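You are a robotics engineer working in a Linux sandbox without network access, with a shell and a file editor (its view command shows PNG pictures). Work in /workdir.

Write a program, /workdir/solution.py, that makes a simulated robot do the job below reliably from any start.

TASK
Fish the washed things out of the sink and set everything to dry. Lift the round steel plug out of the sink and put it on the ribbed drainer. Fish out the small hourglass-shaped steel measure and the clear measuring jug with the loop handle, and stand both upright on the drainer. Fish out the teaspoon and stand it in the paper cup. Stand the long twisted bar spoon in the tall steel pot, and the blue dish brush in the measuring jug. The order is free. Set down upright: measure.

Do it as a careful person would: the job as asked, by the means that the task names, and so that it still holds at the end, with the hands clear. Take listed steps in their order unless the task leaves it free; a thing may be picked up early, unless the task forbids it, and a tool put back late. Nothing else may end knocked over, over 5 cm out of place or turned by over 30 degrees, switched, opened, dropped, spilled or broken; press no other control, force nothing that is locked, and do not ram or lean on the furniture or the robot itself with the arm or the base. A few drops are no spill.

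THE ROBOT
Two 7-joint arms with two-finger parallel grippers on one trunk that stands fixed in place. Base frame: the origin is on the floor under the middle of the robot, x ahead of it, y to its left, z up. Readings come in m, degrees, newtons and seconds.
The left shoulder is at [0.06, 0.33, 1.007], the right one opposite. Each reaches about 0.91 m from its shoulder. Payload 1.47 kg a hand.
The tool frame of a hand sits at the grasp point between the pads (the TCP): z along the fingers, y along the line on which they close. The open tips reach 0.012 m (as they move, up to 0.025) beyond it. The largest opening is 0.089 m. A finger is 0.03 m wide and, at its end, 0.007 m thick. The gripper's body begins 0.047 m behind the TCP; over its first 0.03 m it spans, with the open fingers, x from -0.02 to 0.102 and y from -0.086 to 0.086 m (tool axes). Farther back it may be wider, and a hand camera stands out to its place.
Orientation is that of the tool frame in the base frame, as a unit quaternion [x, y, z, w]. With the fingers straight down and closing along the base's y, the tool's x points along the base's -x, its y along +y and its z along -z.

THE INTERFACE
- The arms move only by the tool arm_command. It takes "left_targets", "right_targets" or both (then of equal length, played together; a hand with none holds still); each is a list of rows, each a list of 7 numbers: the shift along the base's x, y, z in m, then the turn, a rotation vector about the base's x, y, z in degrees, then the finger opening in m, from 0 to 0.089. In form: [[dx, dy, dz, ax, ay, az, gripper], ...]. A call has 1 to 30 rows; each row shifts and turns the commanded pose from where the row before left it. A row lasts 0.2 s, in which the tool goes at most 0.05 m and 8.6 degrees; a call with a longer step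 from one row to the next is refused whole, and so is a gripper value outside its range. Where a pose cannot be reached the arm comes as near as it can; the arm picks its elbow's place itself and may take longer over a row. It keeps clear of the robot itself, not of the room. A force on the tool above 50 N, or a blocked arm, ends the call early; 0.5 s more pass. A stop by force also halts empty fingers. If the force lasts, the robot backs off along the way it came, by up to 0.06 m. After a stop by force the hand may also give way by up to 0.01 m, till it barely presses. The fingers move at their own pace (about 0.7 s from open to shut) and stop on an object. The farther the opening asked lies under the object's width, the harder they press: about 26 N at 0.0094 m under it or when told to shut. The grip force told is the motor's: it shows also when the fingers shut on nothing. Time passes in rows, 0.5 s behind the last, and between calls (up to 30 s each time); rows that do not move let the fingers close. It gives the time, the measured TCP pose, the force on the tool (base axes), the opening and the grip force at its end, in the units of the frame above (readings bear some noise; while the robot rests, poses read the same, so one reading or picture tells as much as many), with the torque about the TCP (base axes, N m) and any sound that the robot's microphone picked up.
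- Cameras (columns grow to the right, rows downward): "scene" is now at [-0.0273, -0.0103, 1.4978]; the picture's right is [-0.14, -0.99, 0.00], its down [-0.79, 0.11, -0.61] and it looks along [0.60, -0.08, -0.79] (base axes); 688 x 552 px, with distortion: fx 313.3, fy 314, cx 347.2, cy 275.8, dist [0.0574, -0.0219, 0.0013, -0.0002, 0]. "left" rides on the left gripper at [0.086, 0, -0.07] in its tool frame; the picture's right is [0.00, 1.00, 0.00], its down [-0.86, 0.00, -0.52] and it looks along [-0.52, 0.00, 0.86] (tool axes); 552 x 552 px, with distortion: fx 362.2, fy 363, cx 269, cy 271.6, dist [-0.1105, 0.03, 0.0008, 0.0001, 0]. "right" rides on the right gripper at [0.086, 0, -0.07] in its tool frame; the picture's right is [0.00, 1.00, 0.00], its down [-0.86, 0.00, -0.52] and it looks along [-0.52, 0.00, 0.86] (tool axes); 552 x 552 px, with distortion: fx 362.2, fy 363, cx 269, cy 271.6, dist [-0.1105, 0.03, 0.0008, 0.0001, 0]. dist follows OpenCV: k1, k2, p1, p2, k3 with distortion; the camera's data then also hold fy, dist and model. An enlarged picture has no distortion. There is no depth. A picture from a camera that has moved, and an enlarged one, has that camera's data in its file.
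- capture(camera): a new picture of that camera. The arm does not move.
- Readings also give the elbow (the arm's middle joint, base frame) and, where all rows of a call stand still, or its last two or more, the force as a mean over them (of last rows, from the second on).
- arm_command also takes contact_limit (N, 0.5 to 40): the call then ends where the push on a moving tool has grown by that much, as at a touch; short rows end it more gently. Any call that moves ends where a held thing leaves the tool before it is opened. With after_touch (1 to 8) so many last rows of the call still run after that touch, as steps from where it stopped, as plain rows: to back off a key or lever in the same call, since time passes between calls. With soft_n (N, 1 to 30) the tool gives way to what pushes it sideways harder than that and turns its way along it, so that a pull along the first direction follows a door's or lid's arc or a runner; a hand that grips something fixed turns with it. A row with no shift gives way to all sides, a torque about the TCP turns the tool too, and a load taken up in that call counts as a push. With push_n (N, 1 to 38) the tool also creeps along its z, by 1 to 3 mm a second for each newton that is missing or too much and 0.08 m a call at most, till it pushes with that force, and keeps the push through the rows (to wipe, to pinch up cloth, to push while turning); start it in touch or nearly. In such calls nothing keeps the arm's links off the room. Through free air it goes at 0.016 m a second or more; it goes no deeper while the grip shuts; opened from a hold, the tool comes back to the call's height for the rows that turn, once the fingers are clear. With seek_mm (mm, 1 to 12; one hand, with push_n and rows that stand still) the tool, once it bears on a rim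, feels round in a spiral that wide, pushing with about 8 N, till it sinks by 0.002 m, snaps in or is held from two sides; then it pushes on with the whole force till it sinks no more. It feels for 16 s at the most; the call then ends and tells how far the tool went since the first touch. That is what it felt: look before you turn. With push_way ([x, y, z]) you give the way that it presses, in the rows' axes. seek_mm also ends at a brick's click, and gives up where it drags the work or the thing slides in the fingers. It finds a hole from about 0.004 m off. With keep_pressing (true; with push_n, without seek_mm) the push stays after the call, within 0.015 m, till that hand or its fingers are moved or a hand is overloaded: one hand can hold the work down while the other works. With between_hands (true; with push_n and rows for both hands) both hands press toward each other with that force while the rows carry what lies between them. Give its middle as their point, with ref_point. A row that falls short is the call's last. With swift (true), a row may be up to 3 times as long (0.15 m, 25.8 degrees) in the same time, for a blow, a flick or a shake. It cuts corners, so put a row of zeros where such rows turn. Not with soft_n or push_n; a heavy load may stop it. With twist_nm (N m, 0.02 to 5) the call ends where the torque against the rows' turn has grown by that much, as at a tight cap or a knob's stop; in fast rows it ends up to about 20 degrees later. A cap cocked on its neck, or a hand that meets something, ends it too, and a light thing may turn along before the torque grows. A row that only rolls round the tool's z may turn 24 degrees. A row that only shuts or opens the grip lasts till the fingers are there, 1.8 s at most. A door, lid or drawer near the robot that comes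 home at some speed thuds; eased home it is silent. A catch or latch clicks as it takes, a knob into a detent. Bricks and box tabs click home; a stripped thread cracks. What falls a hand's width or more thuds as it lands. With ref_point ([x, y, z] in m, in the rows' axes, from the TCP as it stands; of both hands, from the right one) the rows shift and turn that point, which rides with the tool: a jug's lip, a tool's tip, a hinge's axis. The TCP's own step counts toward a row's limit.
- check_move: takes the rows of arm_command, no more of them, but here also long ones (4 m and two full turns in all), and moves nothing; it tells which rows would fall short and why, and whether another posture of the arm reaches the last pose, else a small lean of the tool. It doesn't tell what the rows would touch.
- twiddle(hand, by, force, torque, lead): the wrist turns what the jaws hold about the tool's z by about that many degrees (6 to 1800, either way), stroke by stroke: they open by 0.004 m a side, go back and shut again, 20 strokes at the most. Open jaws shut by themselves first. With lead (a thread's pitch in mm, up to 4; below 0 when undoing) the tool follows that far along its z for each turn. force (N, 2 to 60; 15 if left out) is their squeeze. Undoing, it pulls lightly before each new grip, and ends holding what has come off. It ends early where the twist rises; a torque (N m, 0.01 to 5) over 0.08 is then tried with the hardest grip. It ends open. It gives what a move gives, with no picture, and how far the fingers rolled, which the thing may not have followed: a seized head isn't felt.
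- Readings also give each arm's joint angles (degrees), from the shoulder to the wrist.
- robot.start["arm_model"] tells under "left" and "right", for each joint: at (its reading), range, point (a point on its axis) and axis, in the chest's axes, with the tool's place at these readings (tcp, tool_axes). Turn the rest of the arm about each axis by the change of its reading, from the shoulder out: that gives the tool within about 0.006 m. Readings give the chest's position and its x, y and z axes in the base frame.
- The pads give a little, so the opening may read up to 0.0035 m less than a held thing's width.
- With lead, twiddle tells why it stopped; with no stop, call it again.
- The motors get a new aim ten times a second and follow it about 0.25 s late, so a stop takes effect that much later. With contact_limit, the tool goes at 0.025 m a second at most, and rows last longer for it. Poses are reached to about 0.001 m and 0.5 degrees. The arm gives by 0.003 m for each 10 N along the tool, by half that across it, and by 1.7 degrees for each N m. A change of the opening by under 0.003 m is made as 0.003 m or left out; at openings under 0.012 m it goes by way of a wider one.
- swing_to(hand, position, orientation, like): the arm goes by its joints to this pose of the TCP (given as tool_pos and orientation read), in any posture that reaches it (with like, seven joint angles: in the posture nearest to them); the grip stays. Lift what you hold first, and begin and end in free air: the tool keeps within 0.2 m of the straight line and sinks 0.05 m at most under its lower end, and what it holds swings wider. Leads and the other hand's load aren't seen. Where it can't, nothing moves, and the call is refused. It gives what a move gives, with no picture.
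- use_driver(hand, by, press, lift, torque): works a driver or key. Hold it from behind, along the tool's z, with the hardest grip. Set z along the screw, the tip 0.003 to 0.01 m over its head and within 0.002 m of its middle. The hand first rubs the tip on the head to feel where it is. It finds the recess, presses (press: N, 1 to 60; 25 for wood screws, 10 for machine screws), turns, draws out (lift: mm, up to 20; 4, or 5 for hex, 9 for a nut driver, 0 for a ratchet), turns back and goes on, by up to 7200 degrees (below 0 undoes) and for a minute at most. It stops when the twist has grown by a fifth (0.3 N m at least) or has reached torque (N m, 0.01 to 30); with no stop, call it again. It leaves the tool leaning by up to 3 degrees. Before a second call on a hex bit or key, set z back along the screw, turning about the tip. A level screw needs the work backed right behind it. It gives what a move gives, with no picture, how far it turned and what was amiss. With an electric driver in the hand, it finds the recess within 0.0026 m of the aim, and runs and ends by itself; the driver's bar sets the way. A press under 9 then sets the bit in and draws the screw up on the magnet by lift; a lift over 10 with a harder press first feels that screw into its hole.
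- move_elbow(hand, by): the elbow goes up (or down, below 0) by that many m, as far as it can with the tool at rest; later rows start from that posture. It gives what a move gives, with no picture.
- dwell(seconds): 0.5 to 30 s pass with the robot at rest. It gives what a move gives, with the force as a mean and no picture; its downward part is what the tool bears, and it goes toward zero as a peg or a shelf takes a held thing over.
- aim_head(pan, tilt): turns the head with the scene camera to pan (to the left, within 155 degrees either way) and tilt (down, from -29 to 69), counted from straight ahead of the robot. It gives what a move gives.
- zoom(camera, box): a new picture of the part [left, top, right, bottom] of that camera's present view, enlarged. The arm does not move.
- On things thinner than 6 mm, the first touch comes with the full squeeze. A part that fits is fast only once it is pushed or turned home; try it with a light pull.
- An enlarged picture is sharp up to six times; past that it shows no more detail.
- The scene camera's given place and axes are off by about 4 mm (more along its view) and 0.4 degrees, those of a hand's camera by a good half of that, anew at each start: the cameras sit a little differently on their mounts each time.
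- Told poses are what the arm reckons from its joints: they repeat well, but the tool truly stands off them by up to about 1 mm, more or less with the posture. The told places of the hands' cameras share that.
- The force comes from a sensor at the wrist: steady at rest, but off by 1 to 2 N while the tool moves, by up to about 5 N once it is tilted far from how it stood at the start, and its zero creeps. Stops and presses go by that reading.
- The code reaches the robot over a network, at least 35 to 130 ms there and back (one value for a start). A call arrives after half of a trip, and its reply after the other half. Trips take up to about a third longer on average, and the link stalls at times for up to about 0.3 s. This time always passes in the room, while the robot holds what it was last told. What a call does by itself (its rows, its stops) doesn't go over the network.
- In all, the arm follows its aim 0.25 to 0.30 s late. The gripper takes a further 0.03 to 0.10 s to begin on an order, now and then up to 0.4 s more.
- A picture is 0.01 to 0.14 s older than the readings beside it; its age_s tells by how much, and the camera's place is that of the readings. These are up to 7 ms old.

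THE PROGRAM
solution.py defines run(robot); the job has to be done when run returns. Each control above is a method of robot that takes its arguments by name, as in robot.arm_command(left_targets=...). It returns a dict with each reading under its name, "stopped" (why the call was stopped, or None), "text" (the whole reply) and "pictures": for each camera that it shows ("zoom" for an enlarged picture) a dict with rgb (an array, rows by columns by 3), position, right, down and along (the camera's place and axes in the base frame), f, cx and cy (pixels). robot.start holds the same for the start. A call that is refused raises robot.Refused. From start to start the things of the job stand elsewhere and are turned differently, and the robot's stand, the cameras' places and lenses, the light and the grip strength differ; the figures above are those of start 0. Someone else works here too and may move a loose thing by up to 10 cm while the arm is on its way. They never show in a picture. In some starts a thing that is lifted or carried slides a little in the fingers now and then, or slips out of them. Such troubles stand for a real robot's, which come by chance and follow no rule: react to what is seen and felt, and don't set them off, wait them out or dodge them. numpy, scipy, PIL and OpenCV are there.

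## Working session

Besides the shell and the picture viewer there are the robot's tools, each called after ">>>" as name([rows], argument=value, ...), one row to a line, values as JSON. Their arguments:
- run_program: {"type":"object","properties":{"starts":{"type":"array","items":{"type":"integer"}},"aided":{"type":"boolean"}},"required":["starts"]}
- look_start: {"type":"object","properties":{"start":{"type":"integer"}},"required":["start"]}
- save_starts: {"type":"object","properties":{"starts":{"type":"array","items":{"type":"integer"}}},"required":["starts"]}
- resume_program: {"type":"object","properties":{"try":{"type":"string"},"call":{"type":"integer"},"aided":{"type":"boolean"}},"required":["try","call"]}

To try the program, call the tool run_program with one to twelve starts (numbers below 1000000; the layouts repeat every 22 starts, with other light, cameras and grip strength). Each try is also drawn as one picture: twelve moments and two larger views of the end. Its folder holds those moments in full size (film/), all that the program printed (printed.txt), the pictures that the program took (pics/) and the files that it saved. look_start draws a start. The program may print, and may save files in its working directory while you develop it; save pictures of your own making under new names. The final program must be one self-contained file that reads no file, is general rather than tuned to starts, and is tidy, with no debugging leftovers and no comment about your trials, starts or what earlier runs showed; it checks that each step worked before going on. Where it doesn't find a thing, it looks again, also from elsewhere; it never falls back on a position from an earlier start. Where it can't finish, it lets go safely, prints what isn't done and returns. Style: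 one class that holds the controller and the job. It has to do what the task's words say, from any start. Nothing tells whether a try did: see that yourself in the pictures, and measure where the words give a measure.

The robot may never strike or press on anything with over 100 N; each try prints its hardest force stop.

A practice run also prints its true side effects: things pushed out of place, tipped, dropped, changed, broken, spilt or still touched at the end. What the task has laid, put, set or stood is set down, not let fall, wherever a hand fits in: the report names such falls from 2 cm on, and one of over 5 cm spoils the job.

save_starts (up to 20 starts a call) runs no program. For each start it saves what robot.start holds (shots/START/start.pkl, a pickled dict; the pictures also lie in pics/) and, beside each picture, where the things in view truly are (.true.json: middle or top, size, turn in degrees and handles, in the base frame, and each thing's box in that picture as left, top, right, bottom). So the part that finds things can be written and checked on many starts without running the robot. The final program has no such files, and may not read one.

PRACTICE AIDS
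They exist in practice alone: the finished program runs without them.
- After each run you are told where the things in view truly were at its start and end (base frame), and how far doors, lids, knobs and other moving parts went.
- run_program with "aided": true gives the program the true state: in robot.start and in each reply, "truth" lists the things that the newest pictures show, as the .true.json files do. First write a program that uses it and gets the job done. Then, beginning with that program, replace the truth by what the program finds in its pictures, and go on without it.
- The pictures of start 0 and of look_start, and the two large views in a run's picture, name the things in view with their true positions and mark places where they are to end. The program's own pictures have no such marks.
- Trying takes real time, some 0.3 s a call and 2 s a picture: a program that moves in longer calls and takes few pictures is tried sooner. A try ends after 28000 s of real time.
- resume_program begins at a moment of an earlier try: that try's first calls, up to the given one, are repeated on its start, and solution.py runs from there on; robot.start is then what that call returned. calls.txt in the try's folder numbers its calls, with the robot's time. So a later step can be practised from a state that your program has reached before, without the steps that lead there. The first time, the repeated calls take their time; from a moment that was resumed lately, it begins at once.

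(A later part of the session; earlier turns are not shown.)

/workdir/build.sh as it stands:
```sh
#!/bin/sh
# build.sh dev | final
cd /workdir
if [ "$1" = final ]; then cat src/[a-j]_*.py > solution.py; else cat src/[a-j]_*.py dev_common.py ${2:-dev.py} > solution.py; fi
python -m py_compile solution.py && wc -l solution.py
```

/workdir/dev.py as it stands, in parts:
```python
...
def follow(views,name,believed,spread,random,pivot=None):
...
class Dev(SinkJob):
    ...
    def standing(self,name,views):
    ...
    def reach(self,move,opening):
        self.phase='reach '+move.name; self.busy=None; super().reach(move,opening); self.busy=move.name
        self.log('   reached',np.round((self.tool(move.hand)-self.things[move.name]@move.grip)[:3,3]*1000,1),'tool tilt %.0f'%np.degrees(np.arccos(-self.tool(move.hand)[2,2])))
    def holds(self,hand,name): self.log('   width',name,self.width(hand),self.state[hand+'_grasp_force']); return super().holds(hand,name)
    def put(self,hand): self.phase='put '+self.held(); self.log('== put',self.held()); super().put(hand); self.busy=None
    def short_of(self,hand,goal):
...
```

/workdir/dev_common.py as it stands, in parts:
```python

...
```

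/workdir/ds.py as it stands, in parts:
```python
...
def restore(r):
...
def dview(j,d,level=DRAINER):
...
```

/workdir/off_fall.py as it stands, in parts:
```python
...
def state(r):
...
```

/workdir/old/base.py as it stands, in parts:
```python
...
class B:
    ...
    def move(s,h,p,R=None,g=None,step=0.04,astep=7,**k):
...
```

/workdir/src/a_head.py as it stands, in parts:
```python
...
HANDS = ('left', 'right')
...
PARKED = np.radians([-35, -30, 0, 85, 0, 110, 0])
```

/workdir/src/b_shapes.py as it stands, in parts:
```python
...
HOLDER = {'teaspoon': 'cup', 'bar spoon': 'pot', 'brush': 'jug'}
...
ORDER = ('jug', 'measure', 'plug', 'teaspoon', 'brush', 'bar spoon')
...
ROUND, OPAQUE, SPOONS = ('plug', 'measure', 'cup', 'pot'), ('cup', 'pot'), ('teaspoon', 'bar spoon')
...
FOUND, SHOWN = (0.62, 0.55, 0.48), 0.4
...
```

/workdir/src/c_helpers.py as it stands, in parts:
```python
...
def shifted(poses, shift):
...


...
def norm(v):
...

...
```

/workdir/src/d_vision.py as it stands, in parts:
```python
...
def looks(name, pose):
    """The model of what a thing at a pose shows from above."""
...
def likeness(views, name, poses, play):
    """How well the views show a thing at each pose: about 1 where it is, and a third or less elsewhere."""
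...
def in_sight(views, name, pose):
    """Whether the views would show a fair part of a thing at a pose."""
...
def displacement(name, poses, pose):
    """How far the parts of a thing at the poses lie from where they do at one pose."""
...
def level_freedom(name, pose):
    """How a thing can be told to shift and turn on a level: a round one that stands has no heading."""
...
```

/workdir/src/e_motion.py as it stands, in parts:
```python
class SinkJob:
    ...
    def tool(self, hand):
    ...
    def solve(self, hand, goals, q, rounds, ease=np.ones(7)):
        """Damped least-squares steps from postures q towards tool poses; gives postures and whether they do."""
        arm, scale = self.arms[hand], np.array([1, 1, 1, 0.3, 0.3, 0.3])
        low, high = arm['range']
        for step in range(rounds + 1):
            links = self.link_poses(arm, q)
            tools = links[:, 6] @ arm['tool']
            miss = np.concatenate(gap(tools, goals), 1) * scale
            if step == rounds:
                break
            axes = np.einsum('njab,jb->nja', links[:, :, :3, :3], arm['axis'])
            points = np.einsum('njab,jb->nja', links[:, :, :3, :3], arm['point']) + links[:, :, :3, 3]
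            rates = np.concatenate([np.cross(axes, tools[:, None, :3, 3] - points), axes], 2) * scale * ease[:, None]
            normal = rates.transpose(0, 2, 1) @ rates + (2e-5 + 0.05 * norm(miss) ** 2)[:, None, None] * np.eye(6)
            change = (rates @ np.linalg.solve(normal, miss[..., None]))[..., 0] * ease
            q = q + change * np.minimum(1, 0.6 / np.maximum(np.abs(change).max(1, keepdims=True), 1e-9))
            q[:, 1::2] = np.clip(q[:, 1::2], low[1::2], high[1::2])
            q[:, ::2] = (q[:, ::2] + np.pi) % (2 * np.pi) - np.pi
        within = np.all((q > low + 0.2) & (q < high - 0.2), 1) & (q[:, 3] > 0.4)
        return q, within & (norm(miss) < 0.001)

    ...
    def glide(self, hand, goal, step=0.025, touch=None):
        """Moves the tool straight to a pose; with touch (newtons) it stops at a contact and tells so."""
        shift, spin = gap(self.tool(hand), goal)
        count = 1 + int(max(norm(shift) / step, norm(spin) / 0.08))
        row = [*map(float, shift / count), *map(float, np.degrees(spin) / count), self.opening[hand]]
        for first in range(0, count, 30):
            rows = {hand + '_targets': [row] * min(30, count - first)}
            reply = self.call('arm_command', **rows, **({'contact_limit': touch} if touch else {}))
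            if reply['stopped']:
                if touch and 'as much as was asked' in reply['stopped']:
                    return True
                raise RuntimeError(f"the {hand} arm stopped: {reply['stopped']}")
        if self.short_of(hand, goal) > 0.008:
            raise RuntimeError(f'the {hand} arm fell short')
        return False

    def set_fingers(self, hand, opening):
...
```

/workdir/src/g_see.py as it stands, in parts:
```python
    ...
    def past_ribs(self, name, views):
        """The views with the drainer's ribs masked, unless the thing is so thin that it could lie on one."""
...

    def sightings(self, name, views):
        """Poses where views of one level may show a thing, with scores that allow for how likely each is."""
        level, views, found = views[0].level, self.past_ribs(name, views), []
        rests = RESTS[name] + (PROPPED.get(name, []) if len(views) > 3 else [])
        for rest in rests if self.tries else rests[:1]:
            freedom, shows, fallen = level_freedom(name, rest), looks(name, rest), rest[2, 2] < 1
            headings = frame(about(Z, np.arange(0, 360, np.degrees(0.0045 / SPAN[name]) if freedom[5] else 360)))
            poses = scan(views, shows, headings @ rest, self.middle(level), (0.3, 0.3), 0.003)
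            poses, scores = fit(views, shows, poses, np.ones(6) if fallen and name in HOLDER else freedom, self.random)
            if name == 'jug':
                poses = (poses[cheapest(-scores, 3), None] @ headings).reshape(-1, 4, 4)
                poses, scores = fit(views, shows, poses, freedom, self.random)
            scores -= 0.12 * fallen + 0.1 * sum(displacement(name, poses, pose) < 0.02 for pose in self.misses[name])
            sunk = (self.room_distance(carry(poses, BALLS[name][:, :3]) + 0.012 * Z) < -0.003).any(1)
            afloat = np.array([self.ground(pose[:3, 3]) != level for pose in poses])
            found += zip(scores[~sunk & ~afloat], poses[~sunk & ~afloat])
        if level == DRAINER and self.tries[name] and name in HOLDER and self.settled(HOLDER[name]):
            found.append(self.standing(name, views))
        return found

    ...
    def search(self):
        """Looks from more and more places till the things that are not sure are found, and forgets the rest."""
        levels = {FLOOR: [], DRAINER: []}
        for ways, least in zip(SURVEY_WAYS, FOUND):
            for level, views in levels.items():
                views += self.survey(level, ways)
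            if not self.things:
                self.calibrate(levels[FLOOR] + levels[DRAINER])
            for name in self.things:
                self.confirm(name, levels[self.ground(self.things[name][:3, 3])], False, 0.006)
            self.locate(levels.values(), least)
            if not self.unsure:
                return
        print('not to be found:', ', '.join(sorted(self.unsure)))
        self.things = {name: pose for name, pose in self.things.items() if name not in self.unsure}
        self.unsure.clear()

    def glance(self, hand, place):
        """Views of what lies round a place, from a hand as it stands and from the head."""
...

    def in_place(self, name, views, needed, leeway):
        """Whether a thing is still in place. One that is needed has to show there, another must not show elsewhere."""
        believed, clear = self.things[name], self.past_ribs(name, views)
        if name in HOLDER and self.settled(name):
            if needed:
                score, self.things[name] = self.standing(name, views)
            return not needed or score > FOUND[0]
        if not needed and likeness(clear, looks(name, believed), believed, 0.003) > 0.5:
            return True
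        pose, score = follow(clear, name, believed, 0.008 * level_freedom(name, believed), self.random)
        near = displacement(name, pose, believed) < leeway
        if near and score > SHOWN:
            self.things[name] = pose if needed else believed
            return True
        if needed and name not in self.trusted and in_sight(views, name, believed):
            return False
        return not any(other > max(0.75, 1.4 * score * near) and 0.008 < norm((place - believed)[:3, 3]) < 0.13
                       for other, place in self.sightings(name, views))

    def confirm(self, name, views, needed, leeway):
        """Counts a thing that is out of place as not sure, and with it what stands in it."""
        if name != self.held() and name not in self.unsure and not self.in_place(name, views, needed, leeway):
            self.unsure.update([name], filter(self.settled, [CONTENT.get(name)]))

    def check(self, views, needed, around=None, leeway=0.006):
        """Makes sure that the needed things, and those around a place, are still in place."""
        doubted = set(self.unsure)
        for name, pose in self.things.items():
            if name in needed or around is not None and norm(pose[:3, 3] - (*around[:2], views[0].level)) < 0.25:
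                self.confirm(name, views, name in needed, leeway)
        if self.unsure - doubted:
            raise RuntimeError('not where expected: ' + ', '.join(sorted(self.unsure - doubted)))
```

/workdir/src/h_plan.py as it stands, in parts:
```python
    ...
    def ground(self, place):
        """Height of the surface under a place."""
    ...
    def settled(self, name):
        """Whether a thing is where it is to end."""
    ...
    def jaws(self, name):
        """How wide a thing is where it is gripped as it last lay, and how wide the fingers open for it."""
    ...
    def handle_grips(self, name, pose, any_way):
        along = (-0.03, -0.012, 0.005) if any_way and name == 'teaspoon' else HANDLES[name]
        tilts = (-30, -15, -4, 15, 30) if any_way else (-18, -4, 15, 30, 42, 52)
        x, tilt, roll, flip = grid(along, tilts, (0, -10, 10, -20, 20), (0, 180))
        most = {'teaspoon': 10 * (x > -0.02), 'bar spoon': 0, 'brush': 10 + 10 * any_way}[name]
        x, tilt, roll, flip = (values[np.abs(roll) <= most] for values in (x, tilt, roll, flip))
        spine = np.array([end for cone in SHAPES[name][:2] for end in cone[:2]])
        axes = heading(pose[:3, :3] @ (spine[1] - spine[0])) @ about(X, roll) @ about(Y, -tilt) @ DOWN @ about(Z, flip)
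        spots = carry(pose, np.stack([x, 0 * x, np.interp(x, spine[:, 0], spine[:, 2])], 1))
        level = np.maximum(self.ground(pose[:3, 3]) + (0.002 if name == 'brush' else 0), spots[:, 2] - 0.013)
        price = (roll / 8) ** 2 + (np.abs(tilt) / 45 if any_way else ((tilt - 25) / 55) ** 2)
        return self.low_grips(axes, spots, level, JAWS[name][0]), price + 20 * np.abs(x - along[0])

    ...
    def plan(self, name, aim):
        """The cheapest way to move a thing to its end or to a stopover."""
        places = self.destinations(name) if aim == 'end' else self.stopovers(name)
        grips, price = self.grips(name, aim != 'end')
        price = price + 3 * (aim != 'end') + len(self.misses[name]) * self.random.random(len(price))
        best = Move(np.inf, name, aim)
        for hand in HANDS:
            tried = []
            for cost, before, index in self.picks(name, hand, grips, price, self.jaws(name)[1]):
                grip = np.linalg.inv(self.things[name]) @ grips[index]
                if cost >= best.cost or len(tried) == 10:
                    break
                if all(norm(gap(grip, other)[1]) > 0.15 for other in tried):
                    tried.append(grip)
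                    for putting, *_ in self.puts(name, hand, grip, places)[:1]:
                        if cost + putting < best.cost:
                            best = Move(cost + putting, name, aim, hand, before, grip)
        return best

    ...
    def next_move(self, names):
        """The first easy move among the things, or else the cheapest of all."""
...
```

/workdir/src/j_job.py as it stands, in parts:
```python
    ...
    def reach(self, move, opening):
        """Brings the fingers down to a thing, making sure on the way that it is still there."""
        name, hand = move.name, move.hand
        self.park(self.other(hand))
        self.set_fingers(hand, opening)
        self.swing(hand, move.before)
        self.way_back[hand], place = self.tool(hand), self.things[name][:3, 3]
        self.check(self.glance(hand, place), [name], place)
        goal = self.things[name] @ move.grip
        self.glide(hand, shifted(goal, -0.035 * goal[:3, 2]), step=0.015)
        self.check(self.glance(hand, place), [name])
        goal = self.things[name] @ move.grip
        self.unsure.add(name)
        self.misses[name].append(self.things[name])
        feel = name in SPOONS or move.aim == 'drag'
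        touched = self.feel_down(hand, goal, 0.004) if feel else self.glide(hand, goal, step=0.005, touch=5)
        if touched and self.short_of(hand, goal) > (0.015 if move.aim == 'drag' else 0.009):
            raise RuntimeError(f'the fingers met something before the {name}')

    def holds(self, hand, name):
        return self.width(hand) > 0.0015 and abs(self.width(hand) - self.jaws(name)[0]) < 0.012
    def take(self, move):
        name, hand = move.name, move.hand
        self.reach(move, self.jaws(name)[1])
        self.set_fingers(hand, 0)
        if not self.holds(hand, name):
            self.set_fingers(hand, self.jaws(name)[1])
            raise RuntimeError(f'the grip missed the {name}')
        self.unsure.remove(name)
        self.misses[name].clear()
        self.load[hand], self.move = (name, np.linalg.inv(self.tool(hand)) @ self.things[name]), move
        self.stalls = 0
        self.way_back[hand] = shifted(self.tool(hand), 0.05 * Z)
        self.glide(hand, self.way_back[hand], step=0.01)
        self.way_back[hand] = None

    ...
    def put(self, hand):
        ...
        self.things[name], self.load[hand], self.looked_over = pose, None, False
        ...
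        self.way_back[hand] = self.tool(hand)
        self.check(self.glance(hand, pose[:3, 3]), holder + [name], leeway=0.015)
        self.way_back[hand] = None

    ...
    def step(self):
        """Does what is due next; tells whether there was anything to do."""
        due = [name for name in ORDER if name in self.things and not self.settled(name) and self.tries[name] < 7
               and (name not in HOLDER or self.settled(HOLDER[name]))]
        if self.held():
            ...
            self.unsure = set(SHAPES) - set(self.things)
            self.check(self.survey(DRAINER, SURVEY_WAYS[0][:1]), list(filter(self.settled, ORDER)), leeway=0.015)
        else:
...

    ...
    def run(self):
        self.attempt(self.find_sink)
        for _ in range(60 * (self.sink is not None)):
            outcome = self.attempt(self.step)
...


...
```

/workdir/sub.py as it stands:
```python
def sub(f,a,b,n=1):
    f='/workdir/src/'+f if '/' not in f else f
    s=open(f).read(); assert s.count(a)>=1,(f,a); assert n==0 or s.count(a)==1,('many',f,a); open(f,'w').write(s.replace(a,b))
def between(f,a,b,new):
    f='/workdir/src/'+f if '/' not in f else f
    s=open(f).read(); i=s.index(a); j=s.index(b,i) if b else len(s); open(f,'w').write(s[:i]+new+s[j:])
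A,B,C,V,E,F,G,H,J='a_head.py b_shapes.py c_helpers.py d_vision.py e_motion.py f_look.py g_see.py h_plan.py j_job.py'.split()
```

```bash
cd /workdir && (python off_plan.py 0 1 2 3 4 5 6 7 8 9 10 > /tmp/before_a.txt & python off_plan.py 11 12 13 14 15 16 17 18 19 20 21 > /tmp/before_b.txt; wait); cat /tmp/before_a.txt /tmp/before_b.txt | sed 's/ [0-9]*s//g'
cat > /tmp/e.py <<'E'
import sys; sys.path.insert(0,'/workdir')
from sub import *
sub(E,"(q[:, 3] > 0.4)","(q[:, 3] > 0.54)")
sub(E,"if self.short_of(hand, goal) > 0.008:","if self.short_of(hand, goal) > 0.01:")
sub(H,"""        price = (roll / 8) ** 2 + (np.abs(tilt) / 45 if any_way else ((tilt - 25) / 55) ** 2)
""","""        # The teaspoon's handle lies so low at its end that only fingers pointing towards the bowl get a firm hold.
        leaning = np.abs(tilt) / 45 if any_way else ((tilt - 30) / (16 if name == 'teaspoon' else 60)) ** 2
        price = (roll / 8) ** 2 + leaning
""")
sub(H,"price = price + 3 * (aim != 'end') + len(self.misses[name]) * self.random.random(len(price))",
      "price = price + 3 * (aim != 'end') + self.missed(name, self.things[name]) * self.random.uniform(6, 7, len(price))")
sub(G,"0.1 * sum(displacement(name, poses, pose) < 0.02 for pose in self.misses[name])","0.1 * self.missed(name, poses)")
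sub(G,"""    def sightings(self, name, views):""","""    def missed(self, name, poses):
        \"\"\"How often the fingers have reached in vain for a thing at about each of the poses.\"\"\"
        return sum(displacement(name, poses, pose) < 0.02 for pose in self.misses[name])

    def sightings(self, name, views):""")
between(G,"    def in_place(self","    def confirm(self",'''    def in_place(self, name, views, needed, leeway):
        """Whether a thing is still in place. One that is needed has to show there, another must not show elsewhere."""
        believed, clear = self.things[name], self.past_ribs(name, views)
        if name in HOLDER and self.settled(name):
            if needed:
                score, self.things[name] = self.standing(name, views)
            return not needed or score > FOUND[0]
        if not needed and (name in self.trusted or likeness(clear, looks(name, believed), believed, 0.003) > 0.5):
            return True
        pose, score = follow(clear, name, believed, 0.008 * level_freedom(name, believed), self.random)
        shift = displacement(name, pose, believed)
        if shift < leeway and score > SHOWN + 10 * max(shift - 0.008, 0):
            self.things[name] = pose if needed else believed
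            return True
        if needed and name not in self.trusted and in_sight(views, name, believed):
            return False
        return not any(other > max(0.75, 1.4 * score * (shift < leeway)) and place[2] @ believed[2] > 0.9
                       and 0.008 < norm((place - believed)[:3, 3]) < 0.13 for other, place in self.sightings(name, views))

''')
sub(G,"place[2] @ believed[2] > 0.9","place[2, :3] @ believed[2, :3] > 0.9")
sub(G,"views[self","views[self",0) if False else None
sub(G,"self.confirm(name, levels[self.ground(self.things[name][:3, 3])], False, 0.006)","self.confirm(name, levels[self.ground(self.things[name][:3, 3])], False)")
sub(G,"def confirm(self, name, views, needed, leeway):","def confirm(self, name, views, needed, leeway=0.02):")
sub(G,"def check(self, views, needed, around=None, leeway=0.006):","def check(self, views, needed, around=None, leeway=0.02):")
sub(G,"self.confirm(name, views, name in needed, leeway)","self.confirm(name, views, name in needed, leeway if name in needed else 0.02)")
sub(J,"self.check(self.glance(hand, place), [name], place)","self.check(self.glance(hand, place), [name], place, 0.006)")
sub(J,"self.check(self.glance(hand, place), [name])","self.check(self.glance(hand, place), [name], leeway=0.006)")
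sub(J,"holder + [name], leeway=0.015)","holder + [name])")
sub(J,"list(filter(self.settled, ORDER)), leeway=0.015)","list(filter(self.settled, ORDER)))")
sub(J,"""            raise RuntimeError(f'the fingers met something before the {name}')
""","""            raise RuntimeError(f'the fingers met something before the {name}')
        return goal
""")
sub(J,"""        self.reach(move, self.jaws(name)[1])
        self.set_fingers(hand, 0)
""","""        goal = self.reach(move, self.jaws(name)[1])
        if name in SPOONS and (self.tool(hand) - goal)[2, 3] > 0.0018:  # One finger stands on something beside it.
            self.set_fingers(hand, self.jaws(name)[0] + 0.008)
            self.glide(hand, shifted(goal, -0.002 * Z), step=0.001, touch=3)
        self.set_fingers(hand, 0)
""")
sub(J,"self.tries[name] < 7","self.tries[name] < 10")
sub(J,"range(60 * (self.sink","range(80 * (self.sink")
sub('/workdir/dev.py',"self.busy=None; super().reach(move,opening); self.busy=move.name","self.busy=None; g=super().reach(move,opening); self.busy=move.name")
sub('/workdir/dev.py',"np.arccos(-self.tool(move.hand)[2,2])))\n","np.arccos(-self.tool(move.hand)[2,2]))); return g\n")
E
python /tmp/e.py; diff dev.py dev_base.py; grep -n "reach" chaos.py | head
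```

```text
0 jug:r 1.9/1.3 t20>20 | meas:r 1.6/1.4 t15>15 | brus:l 2.0/0.1 t11>70 | plug:r 4.4/4.4 t0>0 | bar :l 1.4/0.4 t18>107 | teas:r*B 7.3/3.9 t15>15 | teas:r 3.9/3.8 t15>51
1 jug:l 3.3/3.2 t4>4 | meas:l 1.3/0.5 t30>30 | brus:r 1.4/0.1 t52>60 | plug:l 3.0/0.1 t30>30 | bar :l 0.0/0.0 t30>37 | teas:r DRAG 8.7 [-0.078 -0.078] | teas:r 2.3/2.2 t30>38
2 jug:l 1.9/1.3 t4>4 | meas:l 0.2/0.0 t15>15 | plug:l 2.1/1.9 t0>0 | teas:r 2.9/2.2 t30>38 | brus:l 0.4/0.1 t4>70 | bar :r 0.1/0.0 t30>46
3 jug:r 4.2/3.6 t20>20 | meas:l 3.1/0.9 t30>30 | plug:l 3.9/2.5 t15>15 | brus:l 0.2/0.1 t30>36 | bar :l 0.4/0.0 t30>46 | teas:r*B 10.3/3.5 t31>31 | teas:l 3.3/2.2 t30>38
4 jug:r 3.3/3.2 t4>4 | plug:l 3.9/0.5 t30>30 | teas:r 4.5/2.8 t4>70 | brus:l 0.6/0.1 t4>70 | bar :l 1.3/0.1 t4>71 | meas:r 2.9/0.5 t30>30
5 meas:r 1.0/0.8 t15>15 | bar :l 0.1/0.0 t15>52 | plug:r 1.2/1.2 t0>0 | jug:r*B 6.0/2.9 t4>4 | jug:l 2.5/2.4 t4>4 | brus:l 0.3/0.1 t30>36 | teas:r*B 6.0/2.4 t15>15 | teas:r 2.2/2.2 t30>38
6 jug:l 3.1/3.0 t4>4 | meas:l 1.8/0.3 t30>30 | plug:l 3.4/3.4 t0>0 | teas:l 2.8/2.5 t4>72 | brus:l 0.2/0.1 t30>36 | bar :r 0.9/0.0 t42>52
7 plug:l 0.5/0.3 t0>0 | teas:r 2.2/2.2 t30>38 | bar :r 1.1/0.0 t42>35 | jug:r*B 5.2/2.0 t4>4 | jug:l 2.1/1.9 t4>4 | brus:l 0.2/0.1 t30>36 | meas:l 5.1/0.0 t30>30
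8 jug:l 2.4/0.4 t35>35 | meas:l 1.0/0.8 t15>15 | brus:l 0.4/0.1 t4>70 | plug:r 2.4/2.4 t0>0 | bar :r 0.4/0.1 t30>63 | teas:l*D 6.3/2.6 t30>30 | teas:l 2.2/2.2 t30>38
9 jug:r 1.8/1.2 t20>20 | meas:r 4.0/0.4 t30>30 | plug:r 2.2/2.2 t0>0 | teas:r 4.0/2.2 t30>38 | brus:l 0.4/0.1 t4>70 | bar :r 0.1/0.0 t30>37
10 jug:l 2.0/1.4 t20>20 | plug:l 4.9/1.3 t30>30 | brus:l 0.7/0.4 t4>108 | bar :l 0.1/0.0 t15>52 | meas:r 2.5/0.1 t42>42 | teas:r*B 6.2/2.9 t15>15 | teas:l 2.9/2.2 t30>38
11 meas:l 1.4/0.8 t15>15 | teas:r 4.2/2.9 t4>72 | bar :r 2.4/0.0 t52>44 | plug:l 4.3/0.1 t30>30 | jug:r*B 7.5/4.4 t4>4 | jug:l 4.5/4.4 t4>4 | brus:l 0.4/0.0 t30>46
12 meas:r 0.8/0.6 t15>15 | plug:l 0.9/0.0 t15>15 | teas:r 2.2/2.2 t30>38 | bar :r 0.1/0.1 t30>63 | jug:r 3.6/3.3 t4>4 | brus:l 2.5/1.1 t18>107
13 jug:r 4.2/3.6 t20>20 | meas:l 0.2/0.1 t0>0 | plug:r 3.6/3.6 t0>0 | brus:l 1.6/0.8 t4>105 | bar :l 0.0/0.0 t30>37 | teas:r*B 8.6/2.7 t30>30 | teas:l 2.7/2.4 t4>72
14 jug:l 1.7/0.6 t20>20 | meas:l 2.5/0.7 t30>30 | plug:r 4.4/4.4 t0>0 | brus:l 0.9/0.9 t15>63 | bar :l 0.8/0.0 t15>52 | teas:r*B 8.8/2.6 t18>18 | teas:r 2.6/2.5 t30>42
15 jug:r 3.0/2.3 t20>20 | meas:r 2.9/2.7 t15>15 | teas:r 3.9/3.8 t15>51 | brus:l 0.6/0.5 t30>82 | bar :l 0.7/0.0 t42>35 | plug:r*B 8.3/5.8 t0>0 | plug:l 4.3/0.4 t0>0
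16 meas:r 1.5/1.3 t15>15 | bar :l 0.7/0.0 t30>37 | plug:r 3.8/3.4 t15>15 | jug:r*B 5.8/2.7 t4>4 | jug:l 2.2/1.4 t20>20 | brus:l 0.4/0.4 t15>51 | teas:r*B 8.9/5.1 t15>15 | teas:r 2.7/2.4 t4>72
17 jug:r 3.2/2.6 t20>20 | meas:r 1.7/0.8 t30>30 | plug:r 3.3/3.3 t0>0 | brus:l 0.4/0.1 t4>70 | bar :l 0.4/0.0 t30>37 | teas:r DRAG 9.2 [0.11 0.  ] | teas:r 3.9/2.8 t4>70
18 meas:l 0.3/0.1 t15>15 | plug:r 2.8/2.8 t0>0 | bar :r 1.6/0.1 t4>71 | jug:r 2.8/2.7 t4>4 | brus:l 0.4/0.1 t4>70 | teas:r DRAG 9.9 [ 0.078 -0.078] | teas:r 5.3/4.6 t15>51
19 jug:r 1.4/1.3 t4>4 | meas:l 1.5/0.6 t15>15 | brus:l 1.9/0.1 t11>70 | plug:l 3.3/0.4 t30>30 | bar :l 1.1/0.4 t18>91 | teas:r 5.2/2.8 t4>70
20 jug:r 2.6/2.0 t20>20 | meas:l 3.5/0.1 t30>30 | plug:r 2.7/2.7 t0>0 | brus:l 0.7/0.3 t4>116 | bar :l 0.1/0.0 t15>52 | teas:r 5.4/3.1 t4>70
21 jug:r 3.1/2.9 t4>4 | meas:l 0.4/0.3 t15>15 | teas:r 3.8/3.1 t30>49 | brus:l 0.5/0.1 t4>70 | bar :r 2.0/0.0 t52>44 | plug:r 2.3/2.3 t0>0
46,47c46,47
<         self.phase='reach '+move.name; self.busy=None; g=super().reach(move,opening); self.busy=move.name
<         self.log('   reached',np.round((self.tool(move.hand)-self.things[move.name]@move.grip)[:3,3]*1000,1),'tool tilt %.0f'%np.degrees(np.arccos(-self.tool(move.hand)[2,2]))); return g
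---
>         self.phase='reach '+move.name; self.busy=None; super().reach(move,opening); self.busy=move.name
>         self.log('   reached',np.round((self.tool(move.hand)-self.things[move.name]@move.grip)[:3,3]*1000,1),'tool tilt %.0f'%np.degrees(np.arccos(-self.tool(move.hand)[2,2])))
45:    def reach(self,move,opening):
46:        self.phase='reach '+move.name; self.busy=None; super().reach(move,opening); self.busy=move.name
47:        self.log('   reached',np.round((self.tool(move.hand)-self.things[move.name]@move.grip)[:3,3]*1000,1),'tool tilt %.0f'%np.degrees(np.arccos(-self.tool(move.hand)[2,2])))
```

```bash
cd /workdir && cp dev.py dev_base.py && sed -i 's/self.busy=None; super().reach(move,opening); self.busy/self.busy=None; g=super().reach(move,opening); self.busy/; s/np.arccos(-self.tool(move.hand)\[2,2\])))$/np.arccos(-self.tool(move.hand)[2,2]))); return g/' chaos.py
(python off_plan.py 0 1 2 3 4 5 6 7 8 9 10 > /tmp/after_a.txt & python off_plan.py 11 12 13 14 15 16 17 18 19 20 21 > /tmp/after_b.txt; wait); cat /tmp/after_a.txt /tmp/after_b.txt | sed 's/ [0-9]*s / /g'
```

```text
0 jug:r 1.9/1.3 t20>20 | meas:r 1.6/1.4 t15>15 | brus:l 2.0/0.1 t11>70 | plug:r 4.4/4.4 t0>0 | bar :l 1.5/0.4 t18>107 | teas:r*B 7.2/3.9 t15>15 | teas:r 4.7/3.8 t15>51 2s
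1 jug:l 3.3/3.2 t4>4 | meas:l 1.3/0.5 t30>30 | brus:r 1.3/0.1 t52>60 | plug:l 3.0/0.1 t30>30 | bar :l 0.0/0.0 t30>37 | teas:r DRAG 8.7 [-0.078 -0.078] | teas:r 2.3/2.2 t30>38 1s
2 jug:l 1.9/1.3 t4>4 | meas:l 0.2/0.0 t15>15 | plug:l 2.1/1.9 t0>0 | teas:r 2.9/2.2 t30>38 | brus:l 0.4/0.1 t4>70 | bar :r 0.1/0.0 t30>46 1s
3 jug:r 4.2/3.6 t20>20 | meas:l 3.1/0.9 t30>30 | plug:l 3.9/2.5 t15>15 | brus:l 0.2/0.1 t30>36 | bar :l 0.4/0.0 t30>46 | teas:r*B 10.3/3.5 t31>31 | teas:l 3.3/2.2 t30>38 1s
4 jug:r 3.3/3.2 t4>4 | plug:l 3.9/0.5 t30>30 | brus:l 0.7/0.1 t4>70 | bar :l 1.3/0.1 t4>71 | meas:r 2.9/0.5 t30>30 | teas:r 5.4/4.6 t15>53 1s
5 meas:r 1.0/0.8 t15>15 | bar :l 0.2/0.0 t15>52 | plug:r 1.2/1.2 t0>0 | jug:r*B 6.0/2.9 t4>4 | jug:l 2.5/2.4 t4>4 | brus:l 0.3/0.1 t30>36 | teas:r*B 6.0/2.4 t15>15 | teas:r 2.2/2.2 t30>38 1s
6 jug:l 3.1/3.0 t4>4 | meas:l 1.8/0.3 t30>30 | plug:l 3.4/3.4 t0>0 | brus:l 0.2/0.1 t30>36 | bar :r 0.9/0.0 t42>52 | teas:r*B 5.4/2.3 t4>4 | teas:l 2.2/2.2 t30>38 2s
7 plug:l 0.5/0.3 t0>0 | teas:r 2.2/2.2 t30>38 | bar :r 1.0/0.0 t42>35 | jug:r*B 5.2/2.0 t4>4 | jug:l 2.1/1.9 t4>4 | brus:l 0.2/0.1 t30>36 | meas:l 5.1/0.0 t30>30 1s
8 jug:l 2.4/0.4 t35>35 | meas:l 1.0/0.8 t15>15 | brus:l 0.4/0.1 t4>70 | plug:l 4.0/0.3 t30>30 | bar :r 0.1/0.1 t30>63 | teas:r*D 6.3/2.6 t30>30 | teas:l 2.2/2.2 t30>38 1s
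9 jug:r 1.8/1.2 t20>20 | meas:r 4.0/0.4 t30>30 | plug:r 2.2/2.2 t0>0 | teas:r 4.0/2.2 t30>38 | brus:l 0.4/0.1 t30>36 | bar :r 0.1/0.0 t30>37 1s
10 jug:l 2.0/1.4 t20>20 | plug:l 4.9/1.3 t30>30 | brus:l 0.7/0.4 t4>108 | bar :l 0.1/0.0 t15>52 | meas:r 2.5/0.1 t42>42 | teas:r*B 6.3/2.9 t15>15 | teas:l 2.9/2.2 t30>38 1s
11 meas:l 1.4/0.8 t15>15 | bar :r 2.3/0.0 t52>44 | plug:l 4.6/0.4 t30>30 | jug:r*B 8.8/5.8 t4>4 | teas:r*B 6.0/2.4 t15>15 | teas:r 2.2/2.2 t30>38 | jug:l 4.4/4.3 t4>4 | brus:l 0.1/0.1 t30>36 1s
12 meas:r 0.8/0.6 t15>15 | plug:l 0.9/0.0 t15>15 | teas:r 2.2/2.2 t30>38 | bar :r 0.1/0.1 t30>63 | jug:r 3.6/3.3 t4>4 | brus:l 2.5/1.1 t18>107 1s
13 jug:r 4.2/3.6 t20>20 | meas:l 0.2/0.1 t0>0 | plug:r 3.6/3.6 t0>0 | brus:l 1.7/0.8 t4>105 | bar :l 0.0/0.0 t30>37 | teas:r*B 8.7/2.8 t30>30 | teas:r 2.8/2.5 t30>36 1s
14 jug:l 1.7/0.6 t20>20 | meas:l 2.5/0.7 t30>30 | plug:r 4.4/4.4 t0>0 | brus:l 0.9/0.9 t15>63 | bar :l 0.8/0.0 t15>52 | teas:r*B 8.8/2.6 t18>18 | teas:r 2.6/2.5 t30>42 1s
15 jug:r 3.0/2.3 t20>20 | meas:r 2.9/2.7 t15>15 | teas:r 4.7/3.8 t15>51 | brus:l 0.5/0.3 t42>35 | bar :l 0.6/0.0 t42>35 | plug:r*B 8.3/5.8 t0>0 | plug:l 4.3/0.4 t0>0 1s
16 meas:r 1.5/1.3 t15>15 | bar :l 0.7/0.0 t30>37 | plug:r 3.8/3.4 t15>15 | jug:r*B 5.9/2.8 t4>4 | jug:l 2.2/1.4 t20>20 | brus:l 0.4/0.4 t15>51 | teas:r*B 9.7/6.2 t30>30 | teas:r 5.9/5.0 t15>57 1s
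17 jug:r 3.5/2.8 t20>20 | meas:r 1.7/0.8 t30>30 | plug:r 3.7/3.7 t0>0 | brus:l 0.4/0.1 t4>70 | bar :l 0.4/0.0 t30>37 | teas:r DRAG 9.2 [0.11 0.  ] | teas:r 7.0/3.8 t15>51 1s
18 meas:l 0.3/0.1 t15>15 | plug:r 2.8/2.8 t0>0 | bar :l 1.6/0.0 t30>37 | jug:r 2.8/2.7 t4>4 | brus:l 0.4/0.1 t4>70 | teas:r DRAG 9.9 [ 0.078 -0.078] | teas:r 6.1/4.6 t15>51 1s
19 jug:r 1.4/1.3 t4>4 | meas:l 1.5/0.6 t15>15 | brus:l 2.0/0.1 t11>70 | plug:l 3.3/0.4 t30>30 | bar :l 1.1/0.4 t18>91 | teas:r*B 5.9/4.7 t15>15 | teas:l 4.4/2.5 t30>36 1s
20 jug:r 2.6/2.0 t20>20 | meas:l 3.5/0.1 t30>30 | plug:r 2.7/2.7 t0>0 | brus:l 0.7/0.3 t4>116 | bar :l 0.2/0.0 t15>52 | teas:r*B 6.0/2.6 t15>15 | teas:r 2.5/2.5 t30>42 1s
21 jug:r 3.1/2.9 t4>4 | meas:l 0.4/0.3 t15>15 | teas:r 3.8/3.1 t30>49 | brus:l 0.6/0.1 t4>70 | bar :r 1.9/0.0 t52>44 | plug:r 2.3/2.3 t0>0 1s
```

```bash
cd /workdir && cat > /tmp/q.py <<'E'
import sys; sys.path.insert(0,'/workdir')
from ds import *
I,j=restore('/workdir/runs/020_start66')
dview(j,I[51]); j.load={h:None for h in HANDS}; j.unsure=set()
for h in HANDS: j.state[h+'_joint angles']=np.degrees(PARKED)
for k in range(4):
    j.misses['bar spoon']=[j.things['bar spoon']]*k; t=time.time()
    m=j.next_move(['bar spoon']); print(k,m.aim,m.hand,round(m.cost,1),m.shift,round(time.time()-t))
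I,j=restore('/workdir/runs/020_start69')
for n in (112,128,152):
    vs=[dview(j,I[n]),dview(j,I[n+1])]; j.tries['plug']=1; print(j.in_place('plug',vs,False,0.02))
E
python /tmp/q.py; ./build.sh dev
```

```text
0 end left 1.5 None 1
1 end left 7.7 None 8
2 end left 13.6 None 8
3 drag left 15.2 [0.   0.11 0.  ] 8
True
True
True
1718 solution.py
```

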